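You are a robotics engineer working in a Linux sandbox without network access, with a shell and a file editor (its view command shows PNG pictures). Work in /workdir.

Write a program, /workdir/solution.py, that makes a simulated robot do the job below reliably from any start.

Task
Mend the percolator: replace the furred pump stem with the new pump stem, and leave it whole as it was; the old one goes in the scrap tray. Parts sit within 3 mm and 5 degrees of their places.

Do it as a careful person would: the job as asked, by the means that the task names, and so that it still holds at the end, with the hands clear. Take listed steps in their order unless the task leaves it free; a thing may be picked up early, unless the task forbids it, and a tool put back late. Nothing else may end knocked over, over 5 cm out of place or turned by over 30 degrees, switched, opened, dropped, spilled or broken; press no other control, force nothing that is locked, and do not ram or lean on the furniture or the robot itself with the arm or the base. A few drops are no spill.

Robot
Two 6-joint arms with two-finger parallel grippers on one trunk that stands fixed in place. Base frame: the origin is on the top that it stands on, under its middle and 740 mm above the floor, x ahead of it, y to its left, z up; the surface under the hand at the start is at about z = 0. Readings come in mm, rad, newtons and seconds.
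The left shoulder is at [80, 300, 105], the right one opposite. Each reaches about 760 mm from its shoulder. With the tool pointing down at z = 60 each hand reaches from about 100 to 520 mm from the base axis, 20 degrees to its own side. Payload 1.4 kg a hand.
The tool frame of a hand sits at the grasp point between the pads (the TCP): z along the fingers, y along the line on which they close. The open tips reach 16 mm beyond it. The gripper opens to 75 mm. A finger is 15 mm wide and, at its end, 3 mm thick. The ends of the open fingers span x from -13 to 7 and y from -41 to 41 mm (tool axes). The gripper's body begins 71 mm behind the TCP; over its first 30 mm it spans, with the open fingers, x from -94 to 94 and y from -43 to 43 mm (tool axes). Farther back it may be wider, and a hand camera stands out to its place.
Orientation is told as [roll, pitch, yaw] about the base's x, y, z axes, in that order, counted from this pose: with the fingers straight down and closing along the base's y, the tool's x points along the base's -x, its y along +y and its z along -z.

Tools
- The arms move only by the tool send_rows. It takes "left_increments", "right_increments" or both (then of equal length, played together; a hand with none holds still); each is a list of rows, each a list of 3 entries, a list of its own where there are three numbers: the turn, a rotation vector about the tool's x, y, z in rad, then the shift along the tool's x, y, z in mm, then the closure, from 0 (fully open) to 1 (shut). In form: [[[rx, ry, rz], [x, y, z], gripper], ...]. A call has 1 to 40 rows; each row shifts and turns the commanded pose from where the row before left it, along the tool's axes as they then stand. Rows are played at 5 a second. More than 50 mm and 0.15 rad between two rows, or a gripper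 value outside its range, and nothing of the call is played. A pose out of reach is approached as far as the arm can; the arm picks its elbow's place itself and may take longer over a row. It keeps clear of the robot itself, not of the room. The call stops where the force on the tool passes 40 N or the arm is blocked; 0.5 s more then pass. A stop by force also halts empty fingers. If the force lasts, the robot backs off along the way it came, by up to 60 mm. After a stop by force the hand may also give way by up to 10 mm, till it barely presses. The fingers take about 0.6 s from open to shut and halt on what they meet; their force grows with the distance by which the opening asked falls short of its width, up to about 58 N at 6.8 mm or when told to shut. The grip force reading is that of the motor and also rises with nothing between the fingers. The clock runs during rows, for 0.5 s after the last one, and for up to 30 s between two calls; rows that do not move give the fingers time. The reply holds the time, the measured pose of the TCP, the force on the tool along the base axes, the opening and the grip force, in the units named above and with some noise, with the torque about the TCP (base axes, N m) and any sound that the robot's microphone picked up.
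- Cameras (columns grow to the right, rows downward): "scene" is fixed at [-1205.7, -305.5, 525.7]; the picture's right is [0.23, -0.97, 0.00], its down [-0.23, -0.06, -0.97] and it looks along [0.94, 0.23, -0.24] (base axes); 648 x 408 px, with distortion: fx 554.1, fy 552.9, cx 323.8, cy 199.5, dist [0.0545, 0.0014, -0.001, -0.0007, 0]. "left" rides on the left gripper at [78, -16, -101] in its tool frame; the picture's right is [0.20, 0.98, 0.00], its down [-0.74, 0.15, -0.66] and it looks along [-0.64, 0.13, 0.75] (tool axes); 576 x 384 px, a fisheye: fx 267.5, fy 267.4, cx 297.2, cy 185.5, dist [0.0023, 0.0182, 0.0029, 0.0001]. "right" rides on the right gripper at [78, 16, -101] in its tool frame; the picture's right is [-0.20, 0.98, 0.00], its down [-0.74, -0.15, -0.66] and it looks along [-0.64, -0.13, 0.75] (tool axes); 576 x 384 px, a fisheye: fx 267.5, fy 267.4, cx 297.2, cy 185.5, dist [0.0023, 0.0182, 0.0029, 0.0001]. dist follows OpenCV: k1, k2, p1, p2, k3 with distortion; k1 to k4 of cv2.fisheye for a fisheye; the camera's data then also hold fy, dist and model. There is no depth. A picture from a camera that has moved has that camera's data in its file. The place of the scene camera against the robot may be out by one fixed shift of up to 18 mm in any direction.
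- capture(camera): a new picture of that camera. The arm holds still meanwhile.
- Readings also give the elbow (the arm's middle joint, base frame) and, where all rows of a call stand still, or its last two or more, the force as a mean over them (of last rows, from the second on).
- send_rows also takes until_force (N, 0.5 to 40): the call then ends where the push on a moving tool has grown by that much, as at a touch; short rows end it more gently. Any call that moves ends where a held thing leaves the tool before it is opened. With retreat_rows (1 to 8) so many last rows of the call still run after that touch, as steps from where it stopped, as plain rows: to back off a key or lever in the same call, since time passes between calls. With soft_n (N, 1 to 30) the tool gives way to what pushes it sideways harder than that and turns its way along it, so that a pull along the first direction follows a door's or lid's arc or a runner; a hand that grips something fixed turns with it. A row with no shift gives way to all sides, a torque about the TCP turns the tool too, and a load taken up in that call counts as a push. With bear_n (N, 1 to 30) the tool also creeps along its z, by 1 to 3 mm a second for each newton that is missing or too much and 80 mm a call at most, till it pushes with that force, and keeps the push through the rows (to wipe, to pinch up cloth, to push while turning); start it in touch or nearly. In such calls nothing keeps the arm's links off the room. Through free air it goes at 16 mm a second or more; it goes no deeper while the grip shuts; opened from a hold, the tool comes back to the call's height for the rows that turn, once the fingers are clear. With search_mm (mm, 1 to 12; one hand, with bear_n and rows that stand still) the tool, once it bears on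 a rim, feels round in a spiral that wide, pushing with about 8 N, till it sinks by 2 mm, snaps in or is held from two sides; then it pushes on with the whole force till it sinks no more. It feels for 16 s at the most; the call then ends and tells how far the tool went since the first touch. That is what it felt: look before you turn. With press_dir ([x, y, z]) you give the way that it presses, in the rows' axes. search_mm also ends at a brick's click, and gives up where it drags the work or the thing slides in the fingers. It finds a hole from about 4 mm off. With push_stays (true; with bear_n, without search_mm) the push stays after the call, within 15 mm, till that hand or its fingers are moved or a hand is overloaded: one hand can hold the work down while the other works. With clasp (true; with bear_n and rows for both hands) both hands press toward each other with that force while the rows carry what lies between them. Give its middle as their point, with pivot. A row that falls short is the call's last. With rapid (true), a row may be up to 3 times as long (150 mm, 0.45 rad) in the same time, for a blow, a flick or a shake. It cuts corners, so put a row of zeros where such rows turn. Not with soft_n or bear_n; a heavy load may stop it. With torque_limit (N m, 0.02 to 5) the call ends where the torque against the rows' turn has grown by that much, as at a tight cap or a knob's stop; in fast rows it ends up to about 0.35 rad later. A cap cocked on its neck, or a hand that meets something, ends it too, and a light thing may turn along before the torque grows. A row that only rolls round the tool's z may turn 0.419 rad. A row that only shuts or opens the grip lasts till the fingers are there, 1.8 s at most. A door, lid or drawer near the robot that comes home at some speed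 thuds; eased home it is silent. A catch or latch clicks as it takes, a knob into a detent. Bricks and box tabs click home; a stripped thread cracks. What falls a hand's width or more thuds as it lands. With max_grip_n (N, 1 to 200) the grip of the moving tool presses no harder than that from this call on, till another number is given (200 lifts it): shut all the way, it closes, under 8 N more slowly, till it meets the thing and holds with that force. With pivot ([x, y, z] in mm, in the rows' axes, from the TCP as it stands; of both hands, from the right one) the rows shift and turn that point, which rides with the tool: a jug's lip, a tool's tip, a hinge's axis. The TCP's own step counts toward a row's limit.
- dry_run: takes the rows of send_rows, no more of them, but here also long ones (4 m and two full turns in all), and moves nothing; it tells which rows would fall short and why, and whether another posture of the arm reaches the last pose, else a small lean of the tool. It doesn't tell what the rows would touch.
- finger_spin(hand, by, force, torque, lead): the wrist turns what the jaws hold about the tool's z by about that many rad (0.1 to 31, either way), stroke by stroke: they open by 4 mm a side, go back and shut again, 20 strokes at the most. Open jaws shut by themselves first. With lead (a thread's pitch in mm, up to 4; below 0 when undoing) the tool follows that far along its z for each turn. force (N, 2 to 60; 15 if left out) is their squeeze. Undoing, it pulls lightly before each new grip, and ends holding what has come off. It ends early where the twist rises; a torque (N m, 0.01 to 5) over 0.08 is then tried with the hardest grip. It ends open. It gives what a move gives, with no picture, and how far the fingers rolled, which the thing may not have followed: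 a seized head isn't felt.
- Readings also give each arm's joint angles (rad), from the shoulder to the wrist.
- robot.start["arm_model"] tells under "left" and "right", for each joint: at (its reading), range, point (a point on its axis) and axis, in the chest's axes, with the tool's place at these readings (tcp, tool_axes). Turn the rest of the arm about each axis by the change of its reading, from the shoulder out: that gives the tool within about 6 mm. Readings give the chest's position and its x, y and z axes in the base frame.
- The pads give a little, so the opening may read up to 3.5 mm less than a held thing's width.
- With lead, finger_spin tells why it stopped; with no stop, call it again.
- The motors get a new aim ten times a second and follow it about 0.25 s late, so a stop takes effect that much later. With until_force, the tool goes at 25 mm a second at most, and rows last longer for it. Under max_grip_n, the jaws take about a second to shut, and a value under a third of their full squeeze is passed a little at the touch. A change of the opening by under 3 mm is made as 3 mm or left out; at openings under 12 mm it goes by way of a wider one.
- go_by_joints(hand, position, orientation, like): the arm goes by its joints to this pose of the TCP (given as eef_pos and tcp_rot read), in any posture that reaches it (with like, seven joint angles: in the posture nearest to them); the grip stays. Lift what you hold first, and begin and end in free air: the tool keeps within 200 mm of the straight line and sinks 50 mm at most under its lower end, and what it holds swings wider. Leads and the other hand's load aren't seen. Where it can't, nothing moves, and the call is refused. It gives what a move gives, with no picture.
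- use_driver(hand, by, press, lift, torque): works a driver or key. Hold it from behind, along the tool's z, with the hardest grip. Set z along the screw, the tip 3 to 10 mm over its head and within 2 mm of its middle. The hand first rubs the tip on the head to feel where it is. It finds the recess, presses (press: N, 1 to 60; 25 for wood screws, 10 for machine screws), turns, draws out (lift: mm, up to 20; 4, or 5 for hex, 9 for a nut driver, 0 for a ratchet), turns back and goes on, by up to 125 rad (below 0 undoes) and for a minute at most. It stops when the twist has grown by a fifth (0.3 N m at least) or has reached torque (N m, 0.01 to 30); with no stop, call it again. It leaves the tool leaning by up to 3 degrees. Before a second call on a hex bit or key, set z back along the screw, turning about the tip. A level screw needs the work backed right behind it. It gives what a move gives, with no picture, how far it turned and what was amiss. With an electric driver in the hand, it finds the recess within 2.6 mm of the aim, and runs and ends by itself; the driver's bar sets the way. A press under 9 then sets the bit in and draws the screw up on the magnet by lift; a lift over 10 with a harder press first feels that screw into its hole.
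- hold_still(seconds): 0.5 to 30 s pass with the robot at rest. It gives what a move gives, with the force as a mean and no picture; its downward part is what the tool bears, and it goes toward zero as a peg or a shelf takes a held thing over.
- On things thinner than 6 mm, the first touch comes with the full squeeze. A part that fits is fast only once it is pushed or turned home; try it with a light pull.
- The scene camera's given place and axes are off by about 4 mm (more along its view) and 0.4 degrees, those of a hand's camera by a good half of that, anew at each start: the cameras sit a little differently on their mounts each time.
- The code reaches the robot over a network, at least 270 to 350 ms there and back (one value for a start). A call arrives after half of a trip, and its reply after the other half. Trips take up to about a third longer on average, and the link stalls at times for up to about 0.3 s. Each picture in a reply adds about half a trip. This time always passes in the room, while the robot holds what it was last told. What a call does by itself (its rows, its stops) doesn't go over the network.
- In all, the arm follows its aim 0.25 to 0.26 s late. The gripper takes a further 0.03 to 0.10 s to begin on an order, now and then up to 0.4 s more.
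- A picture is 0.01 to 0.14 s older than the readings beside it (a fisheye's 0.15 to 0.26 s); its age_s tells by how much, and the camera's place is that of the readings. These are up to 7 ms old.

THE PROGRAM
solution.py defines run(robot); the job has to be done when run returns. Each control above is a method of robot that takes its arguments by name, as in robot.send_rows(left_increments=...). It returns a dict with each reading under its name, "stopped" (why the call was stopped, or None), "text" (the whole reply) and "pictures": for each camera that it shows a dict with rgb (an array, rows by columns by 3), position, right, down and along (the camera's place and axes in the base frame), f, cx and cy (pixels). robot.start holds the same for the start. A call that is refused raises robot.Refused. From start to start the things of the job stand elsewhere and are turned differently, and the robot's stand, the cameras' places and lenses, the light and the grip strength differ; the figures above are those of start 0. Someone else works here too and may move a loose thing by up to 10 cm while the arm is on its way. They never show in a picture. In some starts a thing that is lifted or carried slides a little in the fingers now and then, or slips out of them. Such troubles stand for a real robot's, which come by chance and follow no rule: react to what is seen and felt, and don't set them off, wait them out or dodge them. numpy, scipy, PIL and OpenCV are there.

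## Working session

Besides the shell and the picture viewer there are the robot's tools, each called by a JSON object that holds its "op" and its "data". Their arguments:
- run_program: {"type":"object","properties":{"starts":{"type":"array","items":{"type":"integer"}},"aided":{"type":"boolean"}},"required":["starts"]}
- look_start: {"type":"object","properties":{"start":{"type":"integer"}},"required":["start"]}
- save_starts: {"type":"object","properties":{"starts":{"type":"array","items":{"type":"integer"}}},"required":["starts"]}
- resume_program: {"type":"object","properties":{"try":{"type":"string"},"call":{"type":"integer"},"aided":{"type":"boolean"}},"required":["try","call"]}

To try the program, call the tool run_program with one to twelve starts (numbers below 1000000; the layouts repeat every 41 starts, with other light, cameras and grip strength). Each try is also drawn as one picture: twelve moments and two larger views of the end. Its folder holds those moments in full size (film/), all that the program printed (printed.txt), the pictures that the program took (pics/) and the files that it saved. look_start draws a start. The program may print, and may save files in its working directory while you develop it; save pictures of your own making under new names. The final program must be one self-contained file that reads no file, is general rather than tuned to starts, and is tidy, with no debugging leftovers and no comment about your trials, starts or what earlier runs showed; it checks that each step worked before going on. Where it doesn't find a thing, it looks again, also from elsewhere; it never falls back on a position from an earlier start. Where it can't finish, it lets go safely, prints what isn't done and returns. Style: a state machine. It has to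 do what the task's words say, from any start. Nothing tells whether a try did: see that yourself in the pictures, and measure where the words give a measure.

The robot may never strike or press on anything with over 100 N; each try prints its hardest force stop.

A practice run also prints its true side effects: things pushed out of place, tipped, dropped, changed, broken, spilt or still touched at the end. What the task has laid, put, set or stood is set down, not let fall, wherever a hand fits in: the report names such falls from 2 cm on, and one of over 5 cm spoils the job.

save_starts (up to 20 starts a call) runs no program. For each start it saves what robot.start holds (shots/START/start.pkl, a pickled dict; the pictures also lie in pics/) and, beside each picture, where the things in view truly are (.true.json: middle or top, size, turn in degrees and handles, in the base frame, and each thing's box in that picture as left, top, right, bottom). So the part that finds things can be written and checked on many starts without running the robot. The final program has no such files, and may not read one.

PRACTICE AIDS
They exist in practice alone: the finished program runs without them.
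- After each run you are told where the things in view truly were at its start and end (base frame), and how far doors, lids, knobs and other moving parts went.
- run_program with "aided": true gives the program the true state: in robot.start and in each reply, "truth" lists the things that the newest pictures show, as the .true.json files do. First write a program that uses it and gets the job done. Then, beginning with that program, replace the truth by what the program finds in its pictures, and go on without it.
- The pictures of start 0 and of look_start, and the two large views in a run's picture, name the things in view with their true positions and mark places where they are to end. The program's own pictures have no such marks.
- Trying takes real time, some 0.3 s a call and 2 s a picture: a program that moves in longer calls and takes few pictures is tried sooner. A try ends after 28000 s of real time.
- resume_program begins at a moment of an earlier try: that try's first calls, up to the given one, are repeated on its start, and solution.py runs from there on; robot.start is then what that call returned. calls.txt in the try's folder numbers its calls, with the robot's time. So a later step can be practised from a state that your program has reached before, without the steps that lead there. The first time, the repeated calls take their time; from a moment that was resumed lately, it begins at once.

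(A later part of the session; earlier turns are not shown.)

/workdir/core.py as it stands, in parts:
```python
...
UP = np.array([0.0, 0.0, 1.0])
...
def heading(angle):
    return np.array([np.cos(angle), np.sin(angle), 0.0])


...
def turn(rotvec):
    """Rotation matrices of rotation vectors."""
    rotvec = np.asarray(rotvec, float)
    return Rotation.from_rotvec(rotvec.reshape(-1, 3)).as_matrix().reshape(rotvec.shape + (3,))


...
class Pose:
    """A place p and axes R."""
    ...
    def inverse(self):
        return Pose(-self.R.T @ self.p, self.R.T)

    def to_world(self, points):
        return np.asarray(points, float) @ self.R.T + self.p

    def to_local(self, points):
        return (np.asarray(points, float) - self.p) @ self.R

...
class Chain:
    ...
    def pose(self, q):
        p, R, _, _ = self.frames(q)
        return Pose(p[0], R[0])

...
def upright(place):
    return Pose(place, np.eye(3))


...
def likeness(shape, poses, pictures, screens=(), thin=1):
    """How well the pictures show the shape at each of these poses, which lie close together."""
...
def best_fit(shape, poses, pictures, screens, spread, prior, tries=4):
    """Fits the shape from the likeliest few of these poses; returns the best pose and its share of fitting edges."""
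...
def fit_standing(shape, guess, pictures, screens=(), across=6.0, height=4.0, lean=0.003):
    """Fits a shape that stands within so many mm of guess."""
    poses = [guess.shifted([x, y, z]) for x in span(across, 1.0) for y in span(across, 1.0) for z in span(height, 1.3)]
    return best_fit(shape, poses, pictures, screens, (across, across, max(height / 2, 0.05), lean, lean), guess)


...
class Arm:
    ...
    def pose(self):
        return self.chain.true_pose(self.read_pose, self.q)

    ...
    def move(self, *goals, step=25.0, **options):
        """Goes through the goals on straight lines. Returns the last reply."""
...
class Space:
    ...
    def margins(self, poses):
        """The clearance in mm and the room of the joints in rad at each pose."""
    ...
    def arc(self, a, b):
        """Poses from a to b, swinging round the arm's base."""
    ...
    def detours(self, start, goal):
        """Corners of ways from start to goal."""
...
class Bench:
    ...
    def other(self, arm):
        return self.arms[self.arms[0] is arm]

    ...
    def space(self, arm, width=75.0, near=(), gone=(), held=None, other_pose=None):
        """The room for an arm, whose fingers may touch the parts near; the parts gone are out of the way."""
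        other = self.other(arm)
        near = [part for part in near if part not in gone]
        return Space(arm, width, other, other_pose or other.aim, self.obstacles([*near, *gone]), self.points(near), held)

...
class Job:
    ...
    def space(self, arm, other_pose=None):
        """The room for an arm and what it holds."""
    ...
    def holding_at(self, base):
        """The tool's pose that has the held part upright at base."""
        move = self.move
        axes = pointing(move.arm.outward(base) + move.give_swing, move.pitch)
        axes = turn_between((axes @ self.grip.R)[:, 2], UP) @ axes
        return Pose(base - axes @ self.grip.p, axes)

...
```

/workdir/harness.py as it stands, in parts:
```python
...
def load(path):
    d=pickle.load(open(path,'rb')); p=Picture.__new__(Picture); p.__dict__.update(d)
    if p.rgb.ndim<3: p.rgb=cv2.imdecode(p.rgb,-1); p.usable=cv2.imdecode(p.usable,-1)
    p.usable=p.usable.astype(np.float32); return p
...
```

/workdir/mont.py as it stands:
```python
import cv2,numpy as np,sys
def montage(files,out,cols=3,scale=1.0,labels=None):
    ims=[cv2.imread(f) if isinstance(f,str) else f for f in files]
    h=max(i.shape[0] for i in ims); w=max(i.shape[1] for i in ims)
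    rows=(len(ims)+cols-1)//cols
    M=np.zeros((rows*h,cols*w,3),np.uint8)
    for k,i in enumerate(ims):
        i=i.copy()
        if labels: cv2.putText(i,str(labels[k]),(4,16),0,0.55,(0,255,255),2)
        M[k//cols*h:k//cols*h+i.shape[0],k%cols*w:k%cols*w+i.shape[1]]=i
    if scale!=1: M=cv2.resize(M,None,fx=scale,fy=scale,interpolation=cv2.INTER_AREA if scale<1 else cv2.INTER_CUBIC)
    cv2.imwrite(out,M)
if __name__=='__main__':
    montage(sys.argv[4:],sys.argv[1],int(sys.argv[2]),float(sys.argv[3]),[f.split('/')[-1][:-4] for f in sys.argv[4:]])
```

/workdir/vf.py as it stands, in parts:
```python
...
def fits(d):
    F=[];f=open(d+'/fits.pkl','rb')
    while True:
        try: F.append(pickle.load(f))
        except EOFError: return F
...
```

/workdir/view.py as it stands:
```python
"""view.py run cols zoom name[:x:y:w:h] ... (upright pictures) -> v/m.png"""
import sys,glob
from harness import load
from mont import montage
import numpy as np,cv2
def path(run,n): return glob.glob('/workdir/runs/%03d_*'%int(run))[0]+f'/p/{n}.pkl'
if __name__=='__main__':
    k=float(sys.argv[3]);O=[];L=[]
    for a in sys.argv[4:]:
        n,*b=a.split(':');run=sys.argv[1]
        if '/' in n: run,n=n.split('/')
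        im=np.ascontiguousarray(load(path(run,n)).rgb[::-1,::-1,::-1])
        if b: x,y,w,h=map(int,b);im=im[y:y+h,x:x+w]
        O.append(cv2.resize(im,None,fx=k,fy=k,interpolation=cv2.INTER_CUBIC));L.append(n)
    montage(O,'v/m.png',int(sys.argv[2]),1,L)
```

```bash
cd /workdir && grep -E "^== (approach|reach_handle|recover|find_host|choose)|!!|heard" runs/027_start21/log.txt | uniq | head -32 | cut -c1-170; cat > t_route.py <<'E'
from harness import *
W,(J,state)=pickle.load(open('runs/027_start21/ck_333.pkl','rb'))
arm=J.move.arm; print(state,arm.side,arm.aim.p,J.move.pitch,J.move.spot,np.degrees([J.move.take_swing,J.move.give_swing]), 'other',J.bench.other(arm).aim.p)
for p in J.bench.parts: print(p.name,p.host and p.host.name,p.pose.p)
sp=J.space(arm); goal=J.holding_at(J.move.spot+45*UP)
print(sp.margins([arm.aim,goal]))
for corners in list(sp.detours(arm.aim,goal))[:45]:
    poses=[pose for a,b in zip([arm.aim]+corners,corners) for pose in sp.arc(a,b)]
    c,r=sp.margins(poses); print([tuple(k.p.round()) for k in corners].__repr__().replace('np.float64','')[:120],'%.1f at %s'%(c.min(),poses[c.argmin()].p),'%.2f at %s'%(r.min(),poses[r.argmin()].p))
E
python t_route.py
```

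```text
== choose call 64
== reach_handle call 64 left lid -> [257.7 490.8   0. ] pitch 25 swings [0. 0.]
81 send l 6 {'until_force': 25} t 184.2 [213.0, -4.9, 199.9] F [-0.3, 1.3, -1.1] w 28.1 37.3 heard: pop
== choose call 93
== approach call 93 left spreader plate -> [395.4 478.2   0. ] pitch 30 swings [0. 0.]
== choose call 113
== approach call 113 left basket -> [334.2 319.    0. ] pitch 40 swings [0. 0.]
== choose call 132
== approach call 132 left furred stem -> [333.6 154.3   0. ] pitch 45 swings [0. 0.]
== choose call 152
== approach call 152 left new stem -> [ 99.6 -78.1   0. ] pitch 30 swings [0. 0.]
== choose call 172
== approach call 172 left spring -> new stem pitch 35 swings [0. 0.]
== choose call 205
== approach call 205 left new stem -> pot pitch 45 swings [-15.   0.]
== choose call 230
== approach call 230 left basket -> new stem pitch 35 swings [0. 0.]
== choose call 260
== approach call 260 left spreader plate -> new stem pitch 30 swings [0. 0.]
== choose call 292
== approach call 292 left lid -> pot pitch 25 swings [0. 0.]
316 send l 9 {'until_force': 22} t 654.8 [215.0, -2.8, 158.3] F [-2.6, 5.1, 20.3] w 28.2 32.1 heard: snap
== choose call 321
== approach call 321 right furred stem -> [ 406. -304.    4.] pitch 35 swings [30.  0.]
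!!  set_down Trouble('the right arm has no clear way')
== recover call 332
!!  set_down Trouble('the right arm has no clear way')
== recover call 333
!!  set_down Trouble('the right arm has no clear way')
== recover call 333
!!  set_down Trouble('the right arm has no clear way')
== recover call 333
recover right [324.4 157.2 175. ] 35 [ 395.4 -478.6    0. ] [0. 0.] other [169.9 490.3 220. ]
pot None [225.7   1.8   0.5]
lid pot [225.7   1.8 119.5]
spreader plate new stem [225.7   1.8 115.5]
basket new stem [225.7   1.8  75.5]
spring new stem [225.7   1.8  59.5]
furred stem None [325.1 161.2  53.4]
new stem pot [225.7   1.8   4.5]
(array([42., 42.]), array([0.1, 0.6]))
[((397.0), (-479.0), (167.0))] -29.7 at [462.  -28.8 172.6] 0.15 at [338.4 144.9 174.8]
[((324.0), (157.0), (175.0)), ((397.0), (-479.0), (175.0)), ((397.0), (-479.0), (167.0))] -30.2 at [462.  -28.8 175. ] 0.13 at [324.4 157.2 175. ]
[((324.0), (157.0), (175.0)), ((397.0), (-479.0), (167.0))] -29.7 at [462.  -28.8 172.6] 0.13 at [324.4 157.2 175. ]
[((155.0), (-136.0), (175.0)), ((228.0), (-389.0), (175.0)), ((397.0), (-479.0), (167.0))] -4.8 at [229.1  -7.5 175. ] 0.25 at [313.8 138.9 175. ]
[((324.0), (157.0), (175.0)), ((155.0), (-136.0), (175.0)), ((228.0), (-389.0), (175.0)), ((397.0), (-479.0), (175.0)),  -4.8 at [229.1  -7.5 175. ] 0.13 at [324.4 157.2 175. ]
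[((324.0), (157.0), (175.0)), ((155.0), (-136.0), (175.0)), ((228.0), (-389.0), (175.0)), ((397.0), (-479.0), (170.0)),  -4.8 at [229.1  -7.5 175. ] 0.13 at [324.4 157.2 175. ]
[((185.0), (-84.0), (175.0)), ((281.0), (-417.0), (175.0)), ((397.0), (-479.0), (167.0))] -2.6 at [227.9  -9.6 175. ] 0.25 at [313.7 138.7 175. ]
[((324.0), (157.0), (175.0)), ((185.0), (-84.0), (175.0)), ((281.0), (-417.0), (175.0)), ((397.0), (-479.0), (175.0)), ( -2.6 at [227.9  -9.6 175. ] 0.13 at [324.4 157.2 175. ]
[((324.0), (157.0), (175.0)), ((185.0), (-84.0), (175.0)), ((281.0), (-417.0), (175.0)), ((397.0), (-479.0), (170.0)), ( -2.6 at [227.9  -9.6 175. ] 0.13 at [324.4 157.2 175. ]
[((220.0), (-23.0), (175.0)), ((343.0), (-450.0), (175.0)), ((397.0), (-479.0), (167.0))] -2.5 at [230.5  -5.1 175. ] 0.25 at [314.  139.2 175. ]
[((324.0), (157.0), (175.0)), ((220.0), (-23.0), (175.0)), ((343.0), (-450.0), (175.0)), ((397.0), (-479.0), (175.0)), ( -2.5 at [230.5  -5.1 175. ] 0.13 at [324.4 157.2 175. ]
[((324.0), (157.0), (175.0)), ((220.0), (-23.0), (175.0)), ((343.0), (-450.0), (175.0)), ((397.0), (-479.0), (170.0)), ( -2.5 at [230.5  -5.1 175. ] 0.13 at [324.4 157.2 175. ]
[((260.0), (46.0), (175.0)), ((414.0), (-487.0), (175.0)), ((397.0), (-479.0), (167.0))] -10.9 at [ 411.1 -108.7  175. ] 0.26 at [313.7 138.7 175. ]
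[((324.0), (157.0), (175.0)), ((260.0), (46.0), (175.0)), ((414.0), (-487.0), (175.0)), ((397.0), (-479.0), (175.0)), (( -10.9 at [ 411.1 -108.7  175. ] 0.13 at [324.4 157.2 175. ]
[((324.0), (157.0), (175.0)), ((260.0), (46.0), (175.0)), ((414.0), (-487.0), (175.0)), ((397.0), (-479.0), (170.0)), (( -10.9 at [ 411.1 -108.7  175. ] 0.13 at [324.4 157.2 175. ]
[((324.0), (157.0), (200.0)), ((397.0), (-479.0), (200.0)), ((397.0), (-479.0), (167.0))] -16.2 at [447.4   2.6 200. ] -1.00 at [324.4 157.2 200. ]
[((324.0), (157.0), (200.0)), ((397.0), (-479.0), (167.0))] -20.3 at [474.1 -60.8 188.7] -1.00 at [324.4 157.2 200. ]
[((155.0), (-136.0), (200.0)), ((228.0), (-389.0), (200.0)), ((397.0), (-479.0), (167.0))] 0.3 at [229.1  -7.5 189.1] 0.24 at [313.8 138.9 176.6]
[((324.0), (157.0), (200.0)), ((155.0), (-136.0), (200.0)), ((228.0), (-389.0), (200.0)), ((397.0), (-479.0), (200.0)),  0.2 at [218.5 -25.9 200. ] -1.00 at [324.4 157.2 200. ]
[((324.0), (157.0), (185.0)), ((155.0), (-136.0), (200.0)), ((228.0), (-389.0), (200.0)), ((397.0), (-479.0), (180.0)),  0.2 at [239.7  10.8 192.5] 0.07 at [324.4 157.2 185. ]
[((185.0), (-84.0), (200.0)), ((281.0), (-417.0), (200.0)), ((397.0), (-479.0), (167.0))] 0.2 at [217.2 -28.2 194.2] 0.25 at [313.7 138.7 176.9]
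[((324.0), (157.0), (200.0)), ((185.0), (-84.0), (200.0)), ((281.0), (-417.0), (200.0)), ((397.0), (-479.0), (200.0)), ( 0.5 at [260.1  46.  200. ] -1.00 at [324.4 157.2 200. ]
[((324.0), (157.0), (185.0)), ((185.0), (-84.0), (200.0)), ((281.0), (-417.0), (200.0)), ((397.0), (-479.0), (180.0)), ( 0.6 at [217.2 -28.2 196.5] 0.07 at [324.4 157.2 185. ]
[((220.0), (-23.0), (200.0)), ((343.0), (-450.0), (200.0)), ((397.0), (-479.0), (167.0))] 0.2 at [240.9  12.9 195. ] 0.24 at [314.  139.2 177.5]
[((324.0), (157.0), (200.0)), ((220.0), (-23.0), (200.0)), ((343.0), (-450.0), (200.0)), ((397.0), (-479.0), (200.0)), ( 0.5 at [238.2 -34.5 200. ] -1.00 at [324.4 157.2 200. ]
[((324.0), (157.0), (185.0)), ((220.0), (-23.0), (200.0)), ((343.0), (-450.0), (200.0)), ((397.0), (-479.0), (180.0)), ( 0.5 at [238.2 -34.5 200. ] 0.07 at [324.4 157.2 185. ]
[((260.0), (46.0), (200.0)), ((414.0), (-487.0), (200.0)), ((397.0), (-479.0), (167.0))] -9.8 at [400.1 -89.8 200. ] 0.25 at [313.7 138.7 179.2]
[((324.0), (157.0), (200.0)), ((260.0), (46.0), (200.0)), ((414.0), (-487.0), (200.0)), ((397.0), (-479.0), (200.0)), (( -9.8 at [400.1 -89.8 200. ] -1.00 at [324.4 157.2 200. ]
[((324.0), (157.0), (185.0)), ((260.0), (46.0), (200.0)), ((414.0), (-487.0), (200.0)), ((397.0), (-479.0), (180.0)), (( -9.8 at [400.1 -89.8 200. ] 0.07 at [324.4 157.2 185. ]
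[((324.0), (157.0), (230.0)), ((397.0), (-479.0), (230.0)), ((397.0), (-479.0), (167.0))] -17.8 at [447.4   2.6 230. ] -1.00 at [324.4 157.2 211.7]
[((324.0), (157.0), (230.0)), ((397.0), (-479.0), (167.0))] -17.8 at [ 486.2 -102.9  204.8] -1.00 at [324.4 157.2 211.7]
[((155.0), (-136.0), (230.0)), ((228.0), (-389.0), (230.0)), ((397.0), (-479.0), (167.0))] 0.5 at [176.2 -99.1 223.1] 0.22 at [ 246.2 -337.7  230. ]
[((324.0), (157.0), (230.0)), ((155.0), (-136.0), (230.0)), ((228.0), (-389.0), (230.0)), ((397.0), (-479.0), (230.0)),  0.2 at [207.9 -44.2 230. ] -1.00 at [324.4 157.2 211.7]
[((324.0), (157.0), (197.0)), ((155.0), (-136.0), (230.0)), ((228.0), (-389.0), (230.0)), ((397.0), (-479.0), (192.0)),  0.5 at [250.3  29.1 211.4] -0.06 at [324.4 157.2 197. ]
[((185.0), (-84.0), (230.0)), ((281.0), (-417.0), (230.0)), ((397.0), (-479.0), (167.0))] 0.2 at [260.1  46.  200.4] 0.24 at [313.7 138.7 179.2]
[((324.0), (157.0), (230.0)), ((185.0), (-84.0), (230.0)), ((281.0), (-417.0), (230.0)), ((397.0), (-479.0), (230.0)), ( 0.6 at [238.6   8.9 230. ] -1.00 at [324.4 157.2 211.7]
[((324.0), (157.0), (197.0)), ((185.0), (-84.0), (230.0)), ((281.0), (-417.0), (230.0)), ((397.0), (-479.0), (192.0)), ( 0.7 at [217.2 -28.2 222.4] -0.06 at [324.4 157.2 197. ]
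[((220.0), (-23.0), (230.0)), ((343.0), (-450.0), (230.0)), ((397.0), (-479.0), (167.0))] 0.2 at [238.2 -34.5 230. ] 0.23 at [314.  139.2 180.5]
[((324.0), (157.0), (230.0)), ((220.0), (-23.0), (230.0)), ((343.0), (-450.0), (230.0)), ((397.0), (-479.0), (230.0)), ( 0.2 at [238.2 -34.5 230. ] -1.00 at [324.4 157.2 211.7]
[((324.0), (157.0), (197.0)), ((220.0), (-23.0), (230.0)), ((343.0), (-450.0), (230.0)), ((397.0), (-479.0), (192.0)), ( 0.2 at [238.2 -34.5 230. ] -0.06 at [324.4 157.2 197. ]
[((260.0), (46.0), (230.0)), ((414.0), (-487.0), (230.0)), ((397.0), (-479.0), (167.0))] -11.0 at [388.1 -71.5 230. ] 0.22 at [315.2 141.4 182.9]
[((324.0), (157.0), (230.0)), ((260.0), (46.0), (230.0)), ((414.0), (-487.0), (230.0)), ((397.0), (-479.0), (230.0)), (( -11.0 at [388.1 -71.5 230. ] -1.00 at [324.4 157.2 211.7]
[((324.0), (157.0), (197.0)), ((260.0), (46.0), (230.0)), ((414.0), (-487.0), (230.0)), ((397.0), (-479.0), (192.0)), (( -11.0 at [388.1 -71.5 230. ] -0.06 at [324.4 157.2 197. ]
[((324.0), (157.0), (260.0)), ((397.0), (-479.0), (260.0)), ((397.0), (-479.0), (167.0))] -8.5 at [468.4 -44.8 260. ] -1.00 at [324.4 157.2 217.5]
[((324.0), (157.0), (260.0)), ((397.0), (-479.0), (167.0))] -14.0 at [445.4   6.4 237.3] -1.00 at [324.4 157.2 217.5]
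```

```bash
cd /workdir && for d in runs/0*; do [ -f $d/log.txt ] || continue; awk -v d=$d '/^== (approach|reach_handle)/{m=$5" "$6" "$7" "$8" "$9} /^== /{s=$2} /left the tool/{print d, s, m, "call",$1}' $d/log.txt; done | cut -c1-140; grep -h "left the tool" runs/027_start19/log.txt | cut -c1-400; cat runs/027_start19/printed.txt | tail -30 | cut -c1-250
```

```text
runs/012_start6   call 136
runs/024_start13 align left spreader plate -> new call 296
runs/025_start7 set_down left lid -> [258. 490.9 call 67
runs/027_start19 align left spring -> new stem call 176
runs/027_start24 align left basket -> new stem call 217
runs/027_start25 set_down left spreader plate -> [395.5 call 87
runs/027_start29 set_down left spreader plate -> [395.5 call 90
runs/027_start31 grasp left spreader plate -> [417. call 83
runs/027_start31 grasp left spreader plate -> [417. call 94
176 send l 5  t 380.2 [288.5, 94.6, 178.8] F [0.0, -1.1, 0.4] w 0.0 17.1 heard: thud stopped in row 5 (left hand): the held thing left the tool; the commanded pose is now the measured one
align: something slipped from the left hand
choose: there is no way to put the spring aside
choose: there is no way to put the spring aside
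choose: there is no way to put the spring aside
choose: there is no way to put the spring aside
choose: there is no way to put the spring aside
choose: there is no way to put the spring aside
choose: there is no way to put the spring aside
choose: there is no way to put the spring aside
choose: there is no way to put the spring aside
choose: there is no way to put the spring aside
choose: there is no way to put the spring aside
choose: there is no way to put the spring aside
choose: there is no way to put the spring aside
choose: there is no way to put the spring aside
Not done: the spring isn't seated on the new stem; the new stem isn't seated on the pot; the basket isn't seated on the new stem; the spreader plate isn't seated on the new stem; the lid isn't seated on the pot; the furred stem isn't in the scrap tra
```

```bash
cd /workdir && for d in runs/02[357]*; do awk -v d=$d '/^== approach/{m=$6" "$7" "$8" "$9} /^== /{s=$2;c=$4} m=="new stem -> pot"&&/REL/{rel=$4" "$6} m=="new stem -> pot"&&s=="check"&&/fit_stan STEM/{print d,c,"REL",rel,$0}' $d/log.txt; done | sed 's/  */ /g;s/fit_stan STEM//;s/runs.//' | cut -c1-150; cat dims.py | head -40
```

```text
023_start0 201 REL  [400.6 170.3 -3.9] lean [-1.2 0.5] q 0.57 err [ 0.6 -0.7 -7.9] tilt 0
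023_start6 178 REL  [319.6 154.1 -1.3] lean [-1.4 -0.2] q 0.55 err [ 0.6 4.1 -5.3] tilt 0
023_start8 200 REL  [208.8 -18.3 -3. ] lean [1.3 0.7] q 0.77 err [-2.2 -0.3 -7. ] tilt 0
025_start1 187 REL 2.0 -2.2  [378.4 178.2 -2.4] lean [ 0.1 -0.8] q 0.54 err [ 1.4 2.2 -6.4] tilt 0
025_start10 207 REL 3.0 0.6  [370.5 123.6 2.3] lean [-1.8 1.5] q 0.85 err [ 2.5 -1.4 -1.7] tilt 0
025_start12 185 REL 2.2 1.6  [322. 128.5 4.1] lean [-0.9 1.5] q 0.77 err [-1. -0.5 0.1] tilt 0
025_start14 181 REL 0.2 0.7  [353. 137.9 2. ] lean [-0.8 -1. ] q 0.52 err [-1. 4.9 -2. ] tilt 0
025_start17 195 REL -0.4 -0.2  [289.7 145.1 1.7] lean [ 0.6 -0.5] q 0.55 err [ 0.7 -1.9 -2.3] tilt 0
025_start4 173 REL 4.3 0.2  [274.9 109.1 0.7] lean [-1.5 1.9] q 0.76 err [ 0.9 -0.9 -3.3] tilt 0
025_start5 170 REL 2.7 -0.9  [425.4 193.9 -2.8] lean [ 0.7 -0.1] q 0.79 err [-3.6 1.9 -6.8] tilt 0
025_start7 185 REL 0.1 -0.5  [261.3 104.8 2.9] lean [-1. 0.5] q 0.52 err [ 0.3 -1.2 -1.1] tilt 0
025_start9 181 REL 1.4 0.8  [283.3 145.9 1.6] lean [ 1.1 -0.7] q 0.64 err [-2.7 2.9 -2.4] tilt 0
027_start15 179 REL 6.7 -4.4  [300.4 140.3 7.4] lean [ 0.7 -0.4] q 0.77 err [ 7.4 -1.7 3.4] tilt 5
027_start18 176 REL 0.7 -0.3  [310.6 91. 5.7] lean [-0.7 1.5] q 0.75 err [-0.4 -0. 1.7] tilt 0
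027_start20 190 REL 3.4 -2.1  [343.2 166.8 3.2] lean [-1. 0.9] q 0.76 err [ 4.2 0.8 -0.8] tilt 0
027_start21 228 REL 2.2 0.3  [223.9 -0.5 4.8] lean [-0.3 2. ] q 0.72 err [ 5.9 -1.5 0.8] tilt 0
027_start23 193 REL 2.1 2.8  [310.7 113.2 5.4] lean [-0. 0.9] q 0.63 err [-6.3 2.2 1.4] tilt 0
027_start24 203 REL 4.8 1.4  [255.3 124.6 5.4] lean [-0.7 1.3] q 0.58 err [0.3 0.6 1.4] tilt 0
027_start25 177 REL 2.1 -0.3  [348.1 126.1 3.1] lean [ 1.1 -0.1] q 0.74 err [ 0.1 0.1 -0.9] tilt 0
027_start27 209 REL 1.3 -0.6  [340.5 185.6 5.2] lean [-1.4 0.8] q 0.66 err [0.5 0.6 1.2] tilt 0
027_start28 178 REL 3.9 0.5  [279.8 65.8 3.1] lean [ 0.8 -0.1] q 0.55 err [-4.2 2.8 -0.9] tilt 0
027_start29 201 REL -3.1 1.1  [220.5 23.6 6.4] lean [-0.3 1.8] q 0.66 err [-1.5 -1.4 2.4] tilt 0
027_start31 240 REL -0.1 -1.2  [420.1 159.7 2.1] lean [ 1.2 -0.1] q 0.64 err [-1.9 3.7 -1.9] tilt 0
from harness import *
from view import path
from mont import montage
def P(run,*names): return [load(path(run,n)) for n in names]
def tb(p,key):
    t=[t for n,t in p.T.items() if key in n][0]; return np.array([*t['centre'][:2],t['foot_top_z'][0]],float)
def draw(p,items,k=4,size=130,centre=None):
    im=p.rgb[:,:,::-1]; sh,pose=items[0]
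    c=p.project(pose.to_world([0,0,sh.height/2]) if centre is None else centre)
    x0=int(np.clip(c[0]-size/2,0,576-size));y0=int(np.clip(c[1]-size/2,0,384-size))
    im=cv2.resize(np.ascontiguousarray(im[y0:y0+size,x0:x0+size]),None,fx=k,fy=k,interpolation=cv2.INTER_CUBIC)
    for i,(sh,pose) in enumerate(items):
        pts,_=visible_edges(sh,pose,p,[it for j,it in enumerate(items) if j!=i])
        for u in p.project(pose.to_world(pts)): cv2.circle(im,tuple(((u-[x0,y0]+.5)*k*8-4).astype(int).tolist()),8,[(0,0,255),(0,255,255),(255,0,255),(0,255,0)][i%4],-1,cv2.LINE_AA,3)
    return np.ascontiguousarray(im[::-1,::-1])
def heat(pics,poses,R,Z,arc):
    H=np.zeros((len(Z),len(R)));N=H.copy()
    for p,pose in zip(pics,poses):
        a=bearing(pose.to_local(p.camera.p))+np.radians(arc)
        o=np.stack([np.cos(a),np.sin(a),0*a],1);d=np.stack([-np.sin(a),np.cos(a),0*a],1)
        pts=R[None,:,None,None]*o+Z[:,None,None,None]*UP
        s,u=edge_strength(p,*in_picture(p,pose.to_world(pts),np.broadcast_to(d@pose.R.T,pts.shape)))
        H+=(u*s/(s+6)).sum(2);N+=u.sum(2)
    return H/(N+1)
def peaks(H,R,Z,n=10):
    m=(ndimage.maximum_filter(H,9)==H); i,j=np.nonzero(m); o=np.argsort(-H[i,j])[:n]
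    return ' '.join('(%.1f,%.1f):%.2f'%(R[j[k]],Z[i[k]],H[i[k],j[k]]) for k in o)
if __name__=='__main__':
    sets={'stemA':(Shape([(0,0),(30,0),(30,2),(3.5,13),(3.5,137)],[(30,2)],[(3.5,75,3.5,135)]),P(15,'A0','A1','A3'),'furred',0,(35,140)),
     'stemB':(Shape([(0,0),(30,0),(30,2),(3.5,13),(3.5,137)],[(30,2)],[(3.5,75,3.5,135)]),P(15,'B0','B1','B3'),'new pump',0,(35,140)),
     'basket':(Shape([(0,0),(43.5,0),(43.5,40)],[(43.5,40)]),P(14,'bas_put','bas_put2','bas_put3'),'grounds',0,(50,45)),
     'spreader':(Shape([(0,0),(44,0),(44,2)],[(44,2)]),P(14,'spr_put','spr_put2','spr_put3'),'spreader',0,(50,20)),
     'lid':(Shape([(0,0),(54,0),(54,7)],[(54,7)]),P(14,'lid_put','lid_put2','lid_put3'),'lid',0,(60,50)),
     'pot':(Shape([(0,0),(58,0),(53.5,125)],[(53.5,125)]),P(15,'empty0','empty1','empty2','empty3','A0','A2','old_put3'),'percolator pot',1,(62,130))}
    O=[]
    for name,(sh,pics,key,ispot,(rm,zm)) in sets.items():
        g=tb(pics[-1],key)
        if ispot: g=g-6*heading(np.radians(-62))
        pose,q=fit_shape(sh,upright(g),pics,reaches=(6,4,3,2,1.5,1.5))
        each=[fit_shape(sh,pose,[p],spread=(1,1,.3,.002,.002))[0] for p in pics]
```

```bash
cd /workdir && cat > t_rel.py <<'E'
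import re,glob,sys,numpy as np
R={}
for d in sorted(sum([glob.glob('runs/'+a+'*') for a in sys.argv[1:]],[])):
    side='?'
    for l in open(d+'/log.txt'):
        if l.startswith('== approach'): side=l.split()[4]
        m=re.search(r'REL (\w+) out (\S+) side (\S+) pitch (\d+) nudge (\d)',l)
        if m and m[5]=='0': R.setdefault((m[1],side),[]).append((float(m[2]),float(m[3]),int(m[4])))
for k,v in sorted(R.items()):
    v=np.array(v); print(k,len(v),'out %.1f sd %.1f side %.1f sd %.1f'%(np.median(v[:,0]),v[:,0].std(),np.median(v[:,1]),v[:,1].std()),'out:',v[:,0].round().astype(int).tolist())
E
python t_rel.py 025 027; python vf.py 27_start15 3 4 130 $(awk '/^== check call 179/{f=1} f&&/capture/{print $1":STEM"; exit}' runs/027_start15/log.txt) 27_start18/$(awk '/^== check call 176/{f=1} f&&/capture/{print $1":STEM"; exit}' runs/027_start18/log.txt) 27_start28/$(awk '/^== check call 178/{f=1} f&&/capture/{print $1":STEM"; exit}' runs/027_start28/log.txt)
```

```text
('basket', 'left') 20 out 1.6 sd 1.7 side 1.0 sd 1.8 out: [5, 3, 1, -1, 0, 2, 4, 3, 3, 1, 0, 3, 3, 3, 1, 1, 0, 0, -1, 2]
('lid', 'left') 20 out 1.3 sd 1.7 side 1.0 sd 1.5 out: [2, 3, 3, -1, 2, 3, 1, 1, 1, 6, -1, 2, 0, 1, 2, 0, 1, 0, -2, 1]
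('new', 'left') 20 out 2.1 sd 2.1 side 0.2 sd 1.5 out: [2, 3, 2, 0, -1, 4, 3, 0, 1, 7, 1, 3, 2, 2, 5, 2, 1, 4, -3, 0]
('spreader', 'left') 20 out 0.2 sd 1.9 side 1.0 sd 1.6 out: [2, 1, 5, 0, 3, 0, 0, 3, -1, -1, 0, 0, -2, -1, 0, 0, 3, -4, -1, 1]
('spring', 'left') 21 out 2.2 sd 2.2 side 1.4 sd 1.5 out: [4, 2, 2, 3, 2, 0, 2, 3, 4, 1, 10, 6, 1, 2, 2, 1, 2, 5, 1, 3, 5]
```

View /workdir/v/m.png

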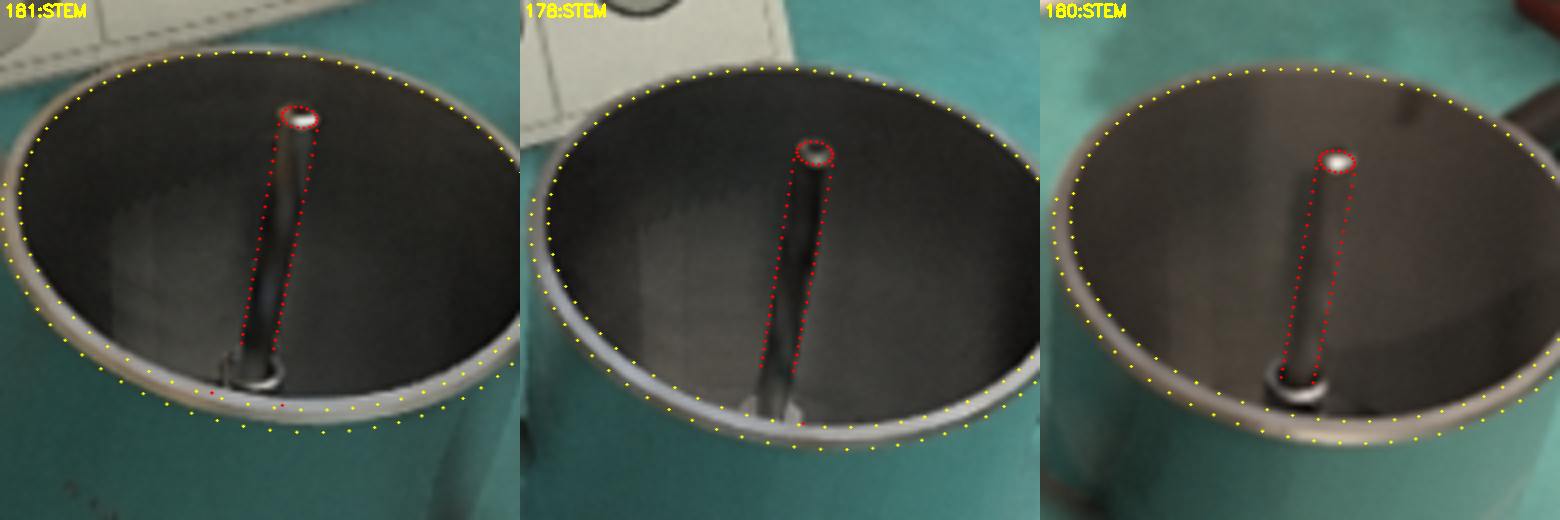

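```bash
cd /workdir && cat > t_seat.py <<'E'
import glob,re,sys
from vf import *
for d in sorted(glob.glob('runs/02[57]*')):
    L=open(d+'/log.txt').read().split('\n'); m='';st='';last=None;out=None
    for i,l in enumerate(L):
        w=l.split()
        if l.startswith('== approach'): m=' '.join(w[5:9])
        if l.startswith('== '): st=w[1]
        if m=='new stem -> pot' and st=='seat' and 'feel short' in l: last=float(w[-1])-8
        if m.startswith('basket -> new') and st=='align' and 'capture' in l:
            out=(out or [])+[int(w[0])]
    if not out: continue
    ps=[load(f'{d}/p/{n}.pkl') for n in out[:2]]
    F=[f for f in fits(d) if f[0]==out[1] and f[2]=='POT']
    pot,q=fit_standing(POT,F[-1][3],ps,lean=0.02)
    g=pot*upright(4*UP)
    poses=[Pose(g.p+o*heading(a)+2.5*UP*(o>0),turn(-0.083*(o>0)*np.cross(UP,heading(a)))@g.R) for a in np.arange(12)*np.pi/6 for o in (3,5,7,9)]
    s,q1=fit_standing(STEM,g,ps,[(POT,pot)],3,0,0.06)
    r,q2=best_fit(STEM,poses,ps,[(POT,pot)],(6,6,1.5,.06,.06),g)
    f=lambda s:'%s %s'%(np.degrees((pot.inverse()*s).R[:2,2]),pot.to_local(s.to_world(136*UP))[:2])
    print(d[5:],'short',None if last is None else round(last,1),'| up',f(s),'%.2f %.2f'%(q1,likeness(STEM,[s],ps,[(POT,pot)])[0]),'| ring',f(r),'%.2f %.2f'%(q2,likeness(STEM,[r],ps,[(POT,pot)])[0]))
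E
python t_seat.py
```

```text
025_start1 short -4.5 | up [-4.7  0.7] [-3.   1.4] 0.66 0.47 | ring [-0.6  0.8] [0.6 1.6] 0.76 0.55
025_start10 short -1.1 | up [ 1.3 -0.8] [-1.1  0.6] 0.68 0.48 | ring [ 0.4 -1.7] [-2.1  0.3] 0.74 0.55
025_start12 short -2.5 | up [ 1.5 -0.7] [ 1.4 -1. ] 0.74 0.45 | ring [-0.1  0.8] [ 0.3 -0.1] 0.69 0.52
025_start14 short -0.8 | up [-1.2  2. ] [1.1 1.8] 0.63 0.46 | ring [ 0.5 -0.3] [2.  0.6] 0.69 0.43
025_start17 short 1.9 | up [ 0.3 -0.5] [ 2.6 -0.4] 0.65 0.46 | ring [-0.4 -0.3] [ 2.1 -0.4] 0.68 0.53
025_start4 short -2.8 | up [-1.2  1.9] [-2.2  2.2] 0.69 0.48 | ring [-0.6  1.6] [-1.8  2. ] 0.73 0.53
025_start5 short -2.7 | up [-3.6  2.5] [-2.3  0.9] 0.62 0.41 | ring [-0.8  0.5] [-0.1 -0.6] 0.72 0.50
025_start7 short 0.0 | up [-2.4  0.8] [-0.3  1.1] 0.56 0.48 | ring [-0.2  0.1] [1.6 0.5] 0.58 0.51
025_start9 short -0.8 | up [-2.3  3.7] [-0.9  2.2] 0.60 0.37 | ring [-1.7  3.1] [-1.7  3.9] 0.61 0.34
027_start15 short -2.0 | up [ 3.3 -0.9] [ 0.7 -0.7] 0.51 0.37 | ring [ 2.7 -0.1] [-0.1  0.1] 0.57 0.39
027_start18 short -3.0 | up [-0.6  1.1] [1.  1.3] 0.76 0.51 | ring [-0.7  0.7] [1. 1.] 0.81 0.58
027_start20 short -3.1 | up [0.5 0.3] [-1.5  1.5] 0.68 0.44 | ring [ 0.1 -0. ] [-1.8  1.2] 0.72 0.42
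027_start21 short -1.6 | up [-2.7  2.4] [-4.1  2.5] 0.63 0.39 | ring [-1.1  0.5] [-2.7  1. ] 0.74 0.43
027_start23 short -1.9 | up [-3.5  0.2] [-1.5 -1.2] 0.55 0.34 | ring [ 0.7 -0.5] [ 1.7 -1.7] 0.70 0.42
027_start24 short -1.5 | up [-0.5  1. ] [-0.6  0.8] 0.69 0.45 | ring [-0.4  0.7] [-0.5  0.5] 0.68 0.46
027_start25 short -1.5 | up [-2.7  0.4] [-0.9  0.3] 0.52 0.45 | ring [-1.4  0.5] [0.2 0.2] 0.65 0.52
027_start27 short -0.5 | up [1.2 0.1] [ 1.7 -0.2] 0.74 0.47 | ring [1.  0.1] [ 1.6 -0.2] 0.71 0.46
027_start28 short -3.7 | up [-0.4 -0. ] [-1.8  2.1] 0.43 0.30 | ring [ 0.5 -1. ] [-1.3  1.8] 0.44 0.31
027_start29 short 1.0 | up [-1.3  1.7] [ 1.1 -1.6] 0.58 0.42 | ring [-0.1  0.4] [ 2.1 -2.8] 0.68 0.49
027_start31 short -1.5 | up [-2.3  1.8] [-0.1  0.9] 0.57 0.44 | ring [-0.  -0.3] [ 1.7 -0.6] 0.77 0.51
```

```bash
cd /workdir && cat t_mod3.py | head -60; grep -h "   cal" runs/02[57]*/log.txt | cut -c1-100 | awk '{printf "%s%s",$0,(NR%2?" | ":"\n")}'
```

```text
from t_mod import *
BIAS={'LID':-.005,'SPREADER':-.014,'BASKET':-.005,'STEM':.005}
def truth_res(m,x,t):
    o,R=m.cams(x,m.ts); d=unit((R@m.loc[:,:,None])[:,:,0])
    e=m.world(x)-t-d*(np.array([BIAS[k] for k in m.kind])*np.linalg.norm(m.loc,axis=1))[:,None]
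    return e-0.6*d*np.sum(e*d,1,keepdims=True)
def oracle(m,x,sp):
    k=sp>0; w=np.sqrt(200/len(m.u))
    def f(y):
        z=x.copy(); z[k]=y[:-3]; return np.vstack([m.res(z)*w/.5,m.tipres(z)/.7,truth_res(m,z,y[-3:])/1.0])
    y=np.r_[x[k],np.median(m.world(x),0)]
    y=robust_fit(f,y,0,np.r_[sp[k],50,50,50],30,6)
    z=x.copy(); z[k]=y[:-3]; return z,np.sqrt(np.mean(truth_res(m,z,y[-3:])**2)),np.median(np.linalg.norm(m.res(z),axis=1))
if __name__=='__main__':
  for key in D:
    m=M(key); x=m.base(); e0=np.sqrt(np.mean(truth_res(m,x,np.median(m.world(x),0))**2))
    z,e,px=oracle(m,x,spread(mp=(2,2,4)))
    z2,e2,px2=oracle(m,x,spread(mp=(2,2,4),g=.02))
    z3,e3,px3=oracle(m,x,spread(mp=(2,2,4),s=1))
    print(key[1:].replace('start',''),'%.1f | %.1f/%.2f | g %.1f/%.2f'%(e0,e,px,e2,px2),(100*z2[13:19]).round(1),'| s %.1f/%.2f'%(e3,px3),z3[20:24].round(1),'dq',np.degrees(z-x)[1:6].round(1))
   cal 877 0.72 [ 0.  -0.9 -0.4  0.3  2.2  3.5] [ 1.3 -3.7 -3. ] |    cal 1425 0.26 [ 0.   0.   0.4 -2.3  0.4 -1.7] [-7.3  2.3  6.8]
   cal 1014 0.33 [ 0.   0.   0.4  1.8 -1.6 -1.9] [10.3  3.2  3.6] |    cal 774 0.25 [-0.  -0.2 -0.  -0.3 -2.1  1.9] [ 0.  -7.5  2.4]
   cal 1058 0.43 [ 0.  -0.4  0.2 -2.8 -0.4 -0.9] [-9.9  0.6  4.4] |    cal 1417 0.29 [ 0.   0.4  0.1 -1.6 -0.9  0.1] [-5.2 -2.8  7.2]
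   cal 1222 0.45 [ 0.   0.1 -0.7  2.2  0.1  1. ] [7.8 0.6 0.1] |    cal 1267 0.38 [ 0.   0.  -0.   1.   0.5 -1.9] [5.3 2.9 2.6]
   cal 1209 0.37 [ 0.  -0.2 -0.2  1.7 -0.3 -1.2] [7.8 0.  0.5] |    cal 695 1.23 [ 0.  -2.6 -1.1  5.6  2.8  3.1] [ 21.6   5.6 -19.3]
   cal 2626 0.50 [-0.  -0.4 -0.4  5.1  2.7  3. ] [21.   5.6 -4.9] |    cal 1079 0.38 [ 0.   0.9  0.1 -0.1 -0.9  3.7] [0.8 5.6 8.9]
   cal 1258 0.25 [ 0.   0.3 -0.   1.  -1.5 -0. ] [ 5.2 -4.2  3.9] |    cal 732 0.34 [ 0.  -0.1 -0.3 -0.4 -1.7 -0.1] [-1.6  5.   2.1]
   cal 1260 0.30 [-0.  -0.2  0.3 -1.3 -0.7 -2.3] [-3.2 -0.2  4.7] |    cal 1085 0.40 [-0.   0.  -0.  -2.3  2.7 -4. ] [ -8.7 -10.8   4.9]
   cal 1291 0.33 [-0.  -0.1 -0.3  0.6 -0.6  2. ] [ 2.2 -3.2  1.2] |    cal 1062 0.34 [-0.   0.4 -0.3 -1.4  1.1  1.3] [-6.4 -2.1  5.9]
   cal 1331 0.29 [ 0.   0.4  0.2 -2.  -1.   1. ] [-6.7 -3.8  7.8] |    cal 1013 0.35 [-0.  -0.3 -0.3  3.3 -2.3 -2.7] [13.8  4.4 -1.9]
   cal 763 0.31 [ 0.  -0.4 -0.2 -2.4 -0.1  0.6] [-9.7 -0.8  2.7] |    cal 919 0.38 [ 0.   0.4 -0.2  0.4  0.3 -1.7] [ 2.  -2.2  4.7]
   cal 1001 0.32 [ 0.  -0.5  0.5  4.5 -2.   0.3] [21.9 -5.9 -1.6] |    cal 1055 0.36 [-0.   0.1  0.3 -3.   1.4 -1.2] [-10.5  -4.9   7.5]
   cal 776 0.35 [ 0.  -0.2  0.2 -0.5  0.6 -0.3] [0.2 1.9 3.5] | 
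```

```bash
cd /workdir && cat t_mod.py; sed -n 1,40p t_prep.py
```

```text
from harness import *
import sys
np.set_printoptions(precision=2)
D={**pickle.load(open('calset2_0.pkl','rb')),**pickle.load(open('calset2_1.pkl','rb'))}
# params: 0-5 offsets, 6-8 mount rot, 9-11 mount shift, 12 focal, 13-18 gains, 19-24 sag factors, 25,26 centre
N=27
def spread(off=(.3,.5,.5,3,3,3),mr=.004,mp=(2,2,2),f=0,g=0,s=0,c=0):
    return np.r_[np.radians(off),[mr]*3,mp,f,np.broadcast_to(g,6),np.broadcast_to(s,6),c,c]
class M:
    def __init__(s,key):
        s.a,s.P,s.F,s.tips,s.pts=D[key]; s.c=s.a.chain; s.c.offsets=np.zeros(6)
        s.sv=s.prep([p.q for p in s.P],[p.read_pose for p in s.P]); s.ts=s.prep([p[0] for p in s.pts],[p[1] for p in s.pts])
        s.loc=np.array([p[2] for p in s.pts]); s.true=np.array([p[3] for p in s.pts]); s.u=s.P[0].project_local(s.F[2])
        s.kind=np.array([p[4] for p in s.pts]); s.held=np.array([p[5]=='fit_held' for p in s.pts])
    def prep(s,q,rp):
        q=np.array(q); r=[x*s.a.read_mount.inverse()*s.c.pose(k).inverse() for x,k in zip(rp,q)]
        return q,s.c.slack(q),np.array([x.p for x in r]),np.array([x.R for x in r])
    def mount(s,x):
        m=s.a.read_mount; return Pose(m.p+m.R@x[9:12],turn(x[6:9])@m.R)
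    def cams(s,x,data):
        q,sag,rp,rR=data; m=s.mount(x)
        p,R,_,_=s.c.frames(q+sag*(1+x[19:25])+x[:6]+x[13:19]*(q-s.c.zero))
        return (rR@(p+R@m.p)[:,:,None])[:,:,0]+rp,rR@R@m.R
    def undist(s,x,u): return s.P[0].local_rays(u+(u-s.P[0].centre)*x[12]+x[25:27])
    def res(s,x):
        view,track,rays=s.F; o,R=s.cams(x,s.sv)
        if x[12] or x[25]or x[26]: rays=s.undist(x,s.u)
        w=(R[view]@rays[:,:,None])[:,:,0]
        return np.cross(unit(triangulate(o[view],w,track)[track]-o[view]),w)*267
    def tipres(s,x): return np.cross(s.undist(x,s.tips),unit(s.mount(x).to_local(FINGERTIP_CORNERS)))*267
    def world(s,x):
        o,R=s.cams(x,s.ts); loc=s.undist(x,s.P[0].project_local(s.loc))*np.linalg.norm(s.loc,axis=1,keepdims=True)/(1+x[12])
        return o+(R@loc[:,:,None])[:,:,0]-s.true
    def sub(s,f,sp,x0,scales,it=4,prior=None):
        k=sp>0; x=x0.copy()
        def g(y): z=x0.copy(); z[k]=y; return f(z)
        for sc in scales: x[k]=robust_fit(g,x[k],0,sp[k],sc,it)
        return x
    def base(s):
        sp=spread(); sp[:6]=0; x=s.sub(s.tipres,sp,np.zeros(N),(4,.7))
        sp=spread()*np.sqrt(200/len(s.u)); sp[6:]=0; return s.sub(s.res,sp,x,(20,6,2,.8),3)
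    def joint(s,x,sp,neff=200,tw=1.):
        k=np.sqrt(neff/len(s.u)); n=int(round(tw/k**2))
        return s.sub(lambda z:np.vstack([s.res(z)]+[s.tipres(z)]*n),sp*k,x,(2,.8),3)
    def score(s,x):
        e=s.world(x); m=np.median(e,0); return np.sqrt(np.mean(np.sum((e-m)**2,1))),np.median(np.linalg.norm(s.res(x),axis=1)),m
if __name__=='__main__':
    V={'mount':(spread(mp=(2,2,4)),200,1),'mount-notip':(spread(mp=(2,2,4)),200,0),'focal':(spread(f=.01),200,1),'f+c':(spread(f=.01,c=2),200,1),'gain':(spread(g=.01),200,1),'sag':(spread(s=.5),200,1),'all':(spread(f=.01,g=.01,s=.5),200,1)}
    R=[]
    for key in list(D)[int(sys.argv[1])::2]:
        m=M(key); x=m.base(); S=[m.score(x)]; X={}
        for k,v in V.items(): X[k]=m.joint(x,*v); S.append(m.score(X[k]))
        print(key[1:].replace('start',''),' '.join('%.1f/%.2f'%s[:2] for s in S),'f %.1f'%(100*X['focal'][12]),'mz %.1f %.1f'%(x[11],X['mount-notip'][11])); R.append([s[0] for s in S])
    print(['base',*V],np.mean(R,0))
from t_cal4 import *
R=pickle.load(open('reg.pkl','rb')); out=[]
for d in sorted(glob.glob('runs/02[3456]_*')):
    if d.endswith('25_start15'): continue
    for side in 'lr':
        if d.endswith('26_start21') and side=='r': pass
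        W,a,P=get(d,side)
        t=W.truth('percolator lid'); lid=upright(np.array([*t['centre'][:2],119.]))
        try: t=W.truth('new pump'); stem=upright(np.array([*t['centre'][:2],0.]))
        except IndexError: stem=upright(np.array([0,0,-900.]))
        V=[]
        for p in P:
            for sh,g in((LID,lid),(STEM,stem)):
                if length(p.camera.p-g.p)<380 and len(visible_edges(sh,g,p,[(POT,upright(at_height(lid.p,0)))]*(sh is STEM))[0])>(70 if sh is LID else 100):
                    pose,q=fit_standing(sh,g,[p],(),across=12,height=12)
                    if q>.65: V.append((p.q,p.camera.to_local(pose.p),g.p,0))
        for x in R:
            if x['run']==d[5:] and x['side'][0]==side: V.append((x['q'],x['cam'].to_local(x['p']+x['e']),x['p'],1))
        mount=a.mount; reset(a,P); F=track_features(P)
        for p in P: p.rgb=p.usable=None; [p.__dict__.pop(k,None) for k in('tones','slopes','hues')]
        a.robot=None
        out.append((d[5:],side,a,P,F,mount,V))
pickle.dump(out,open('calset.pkl','wb'))
```

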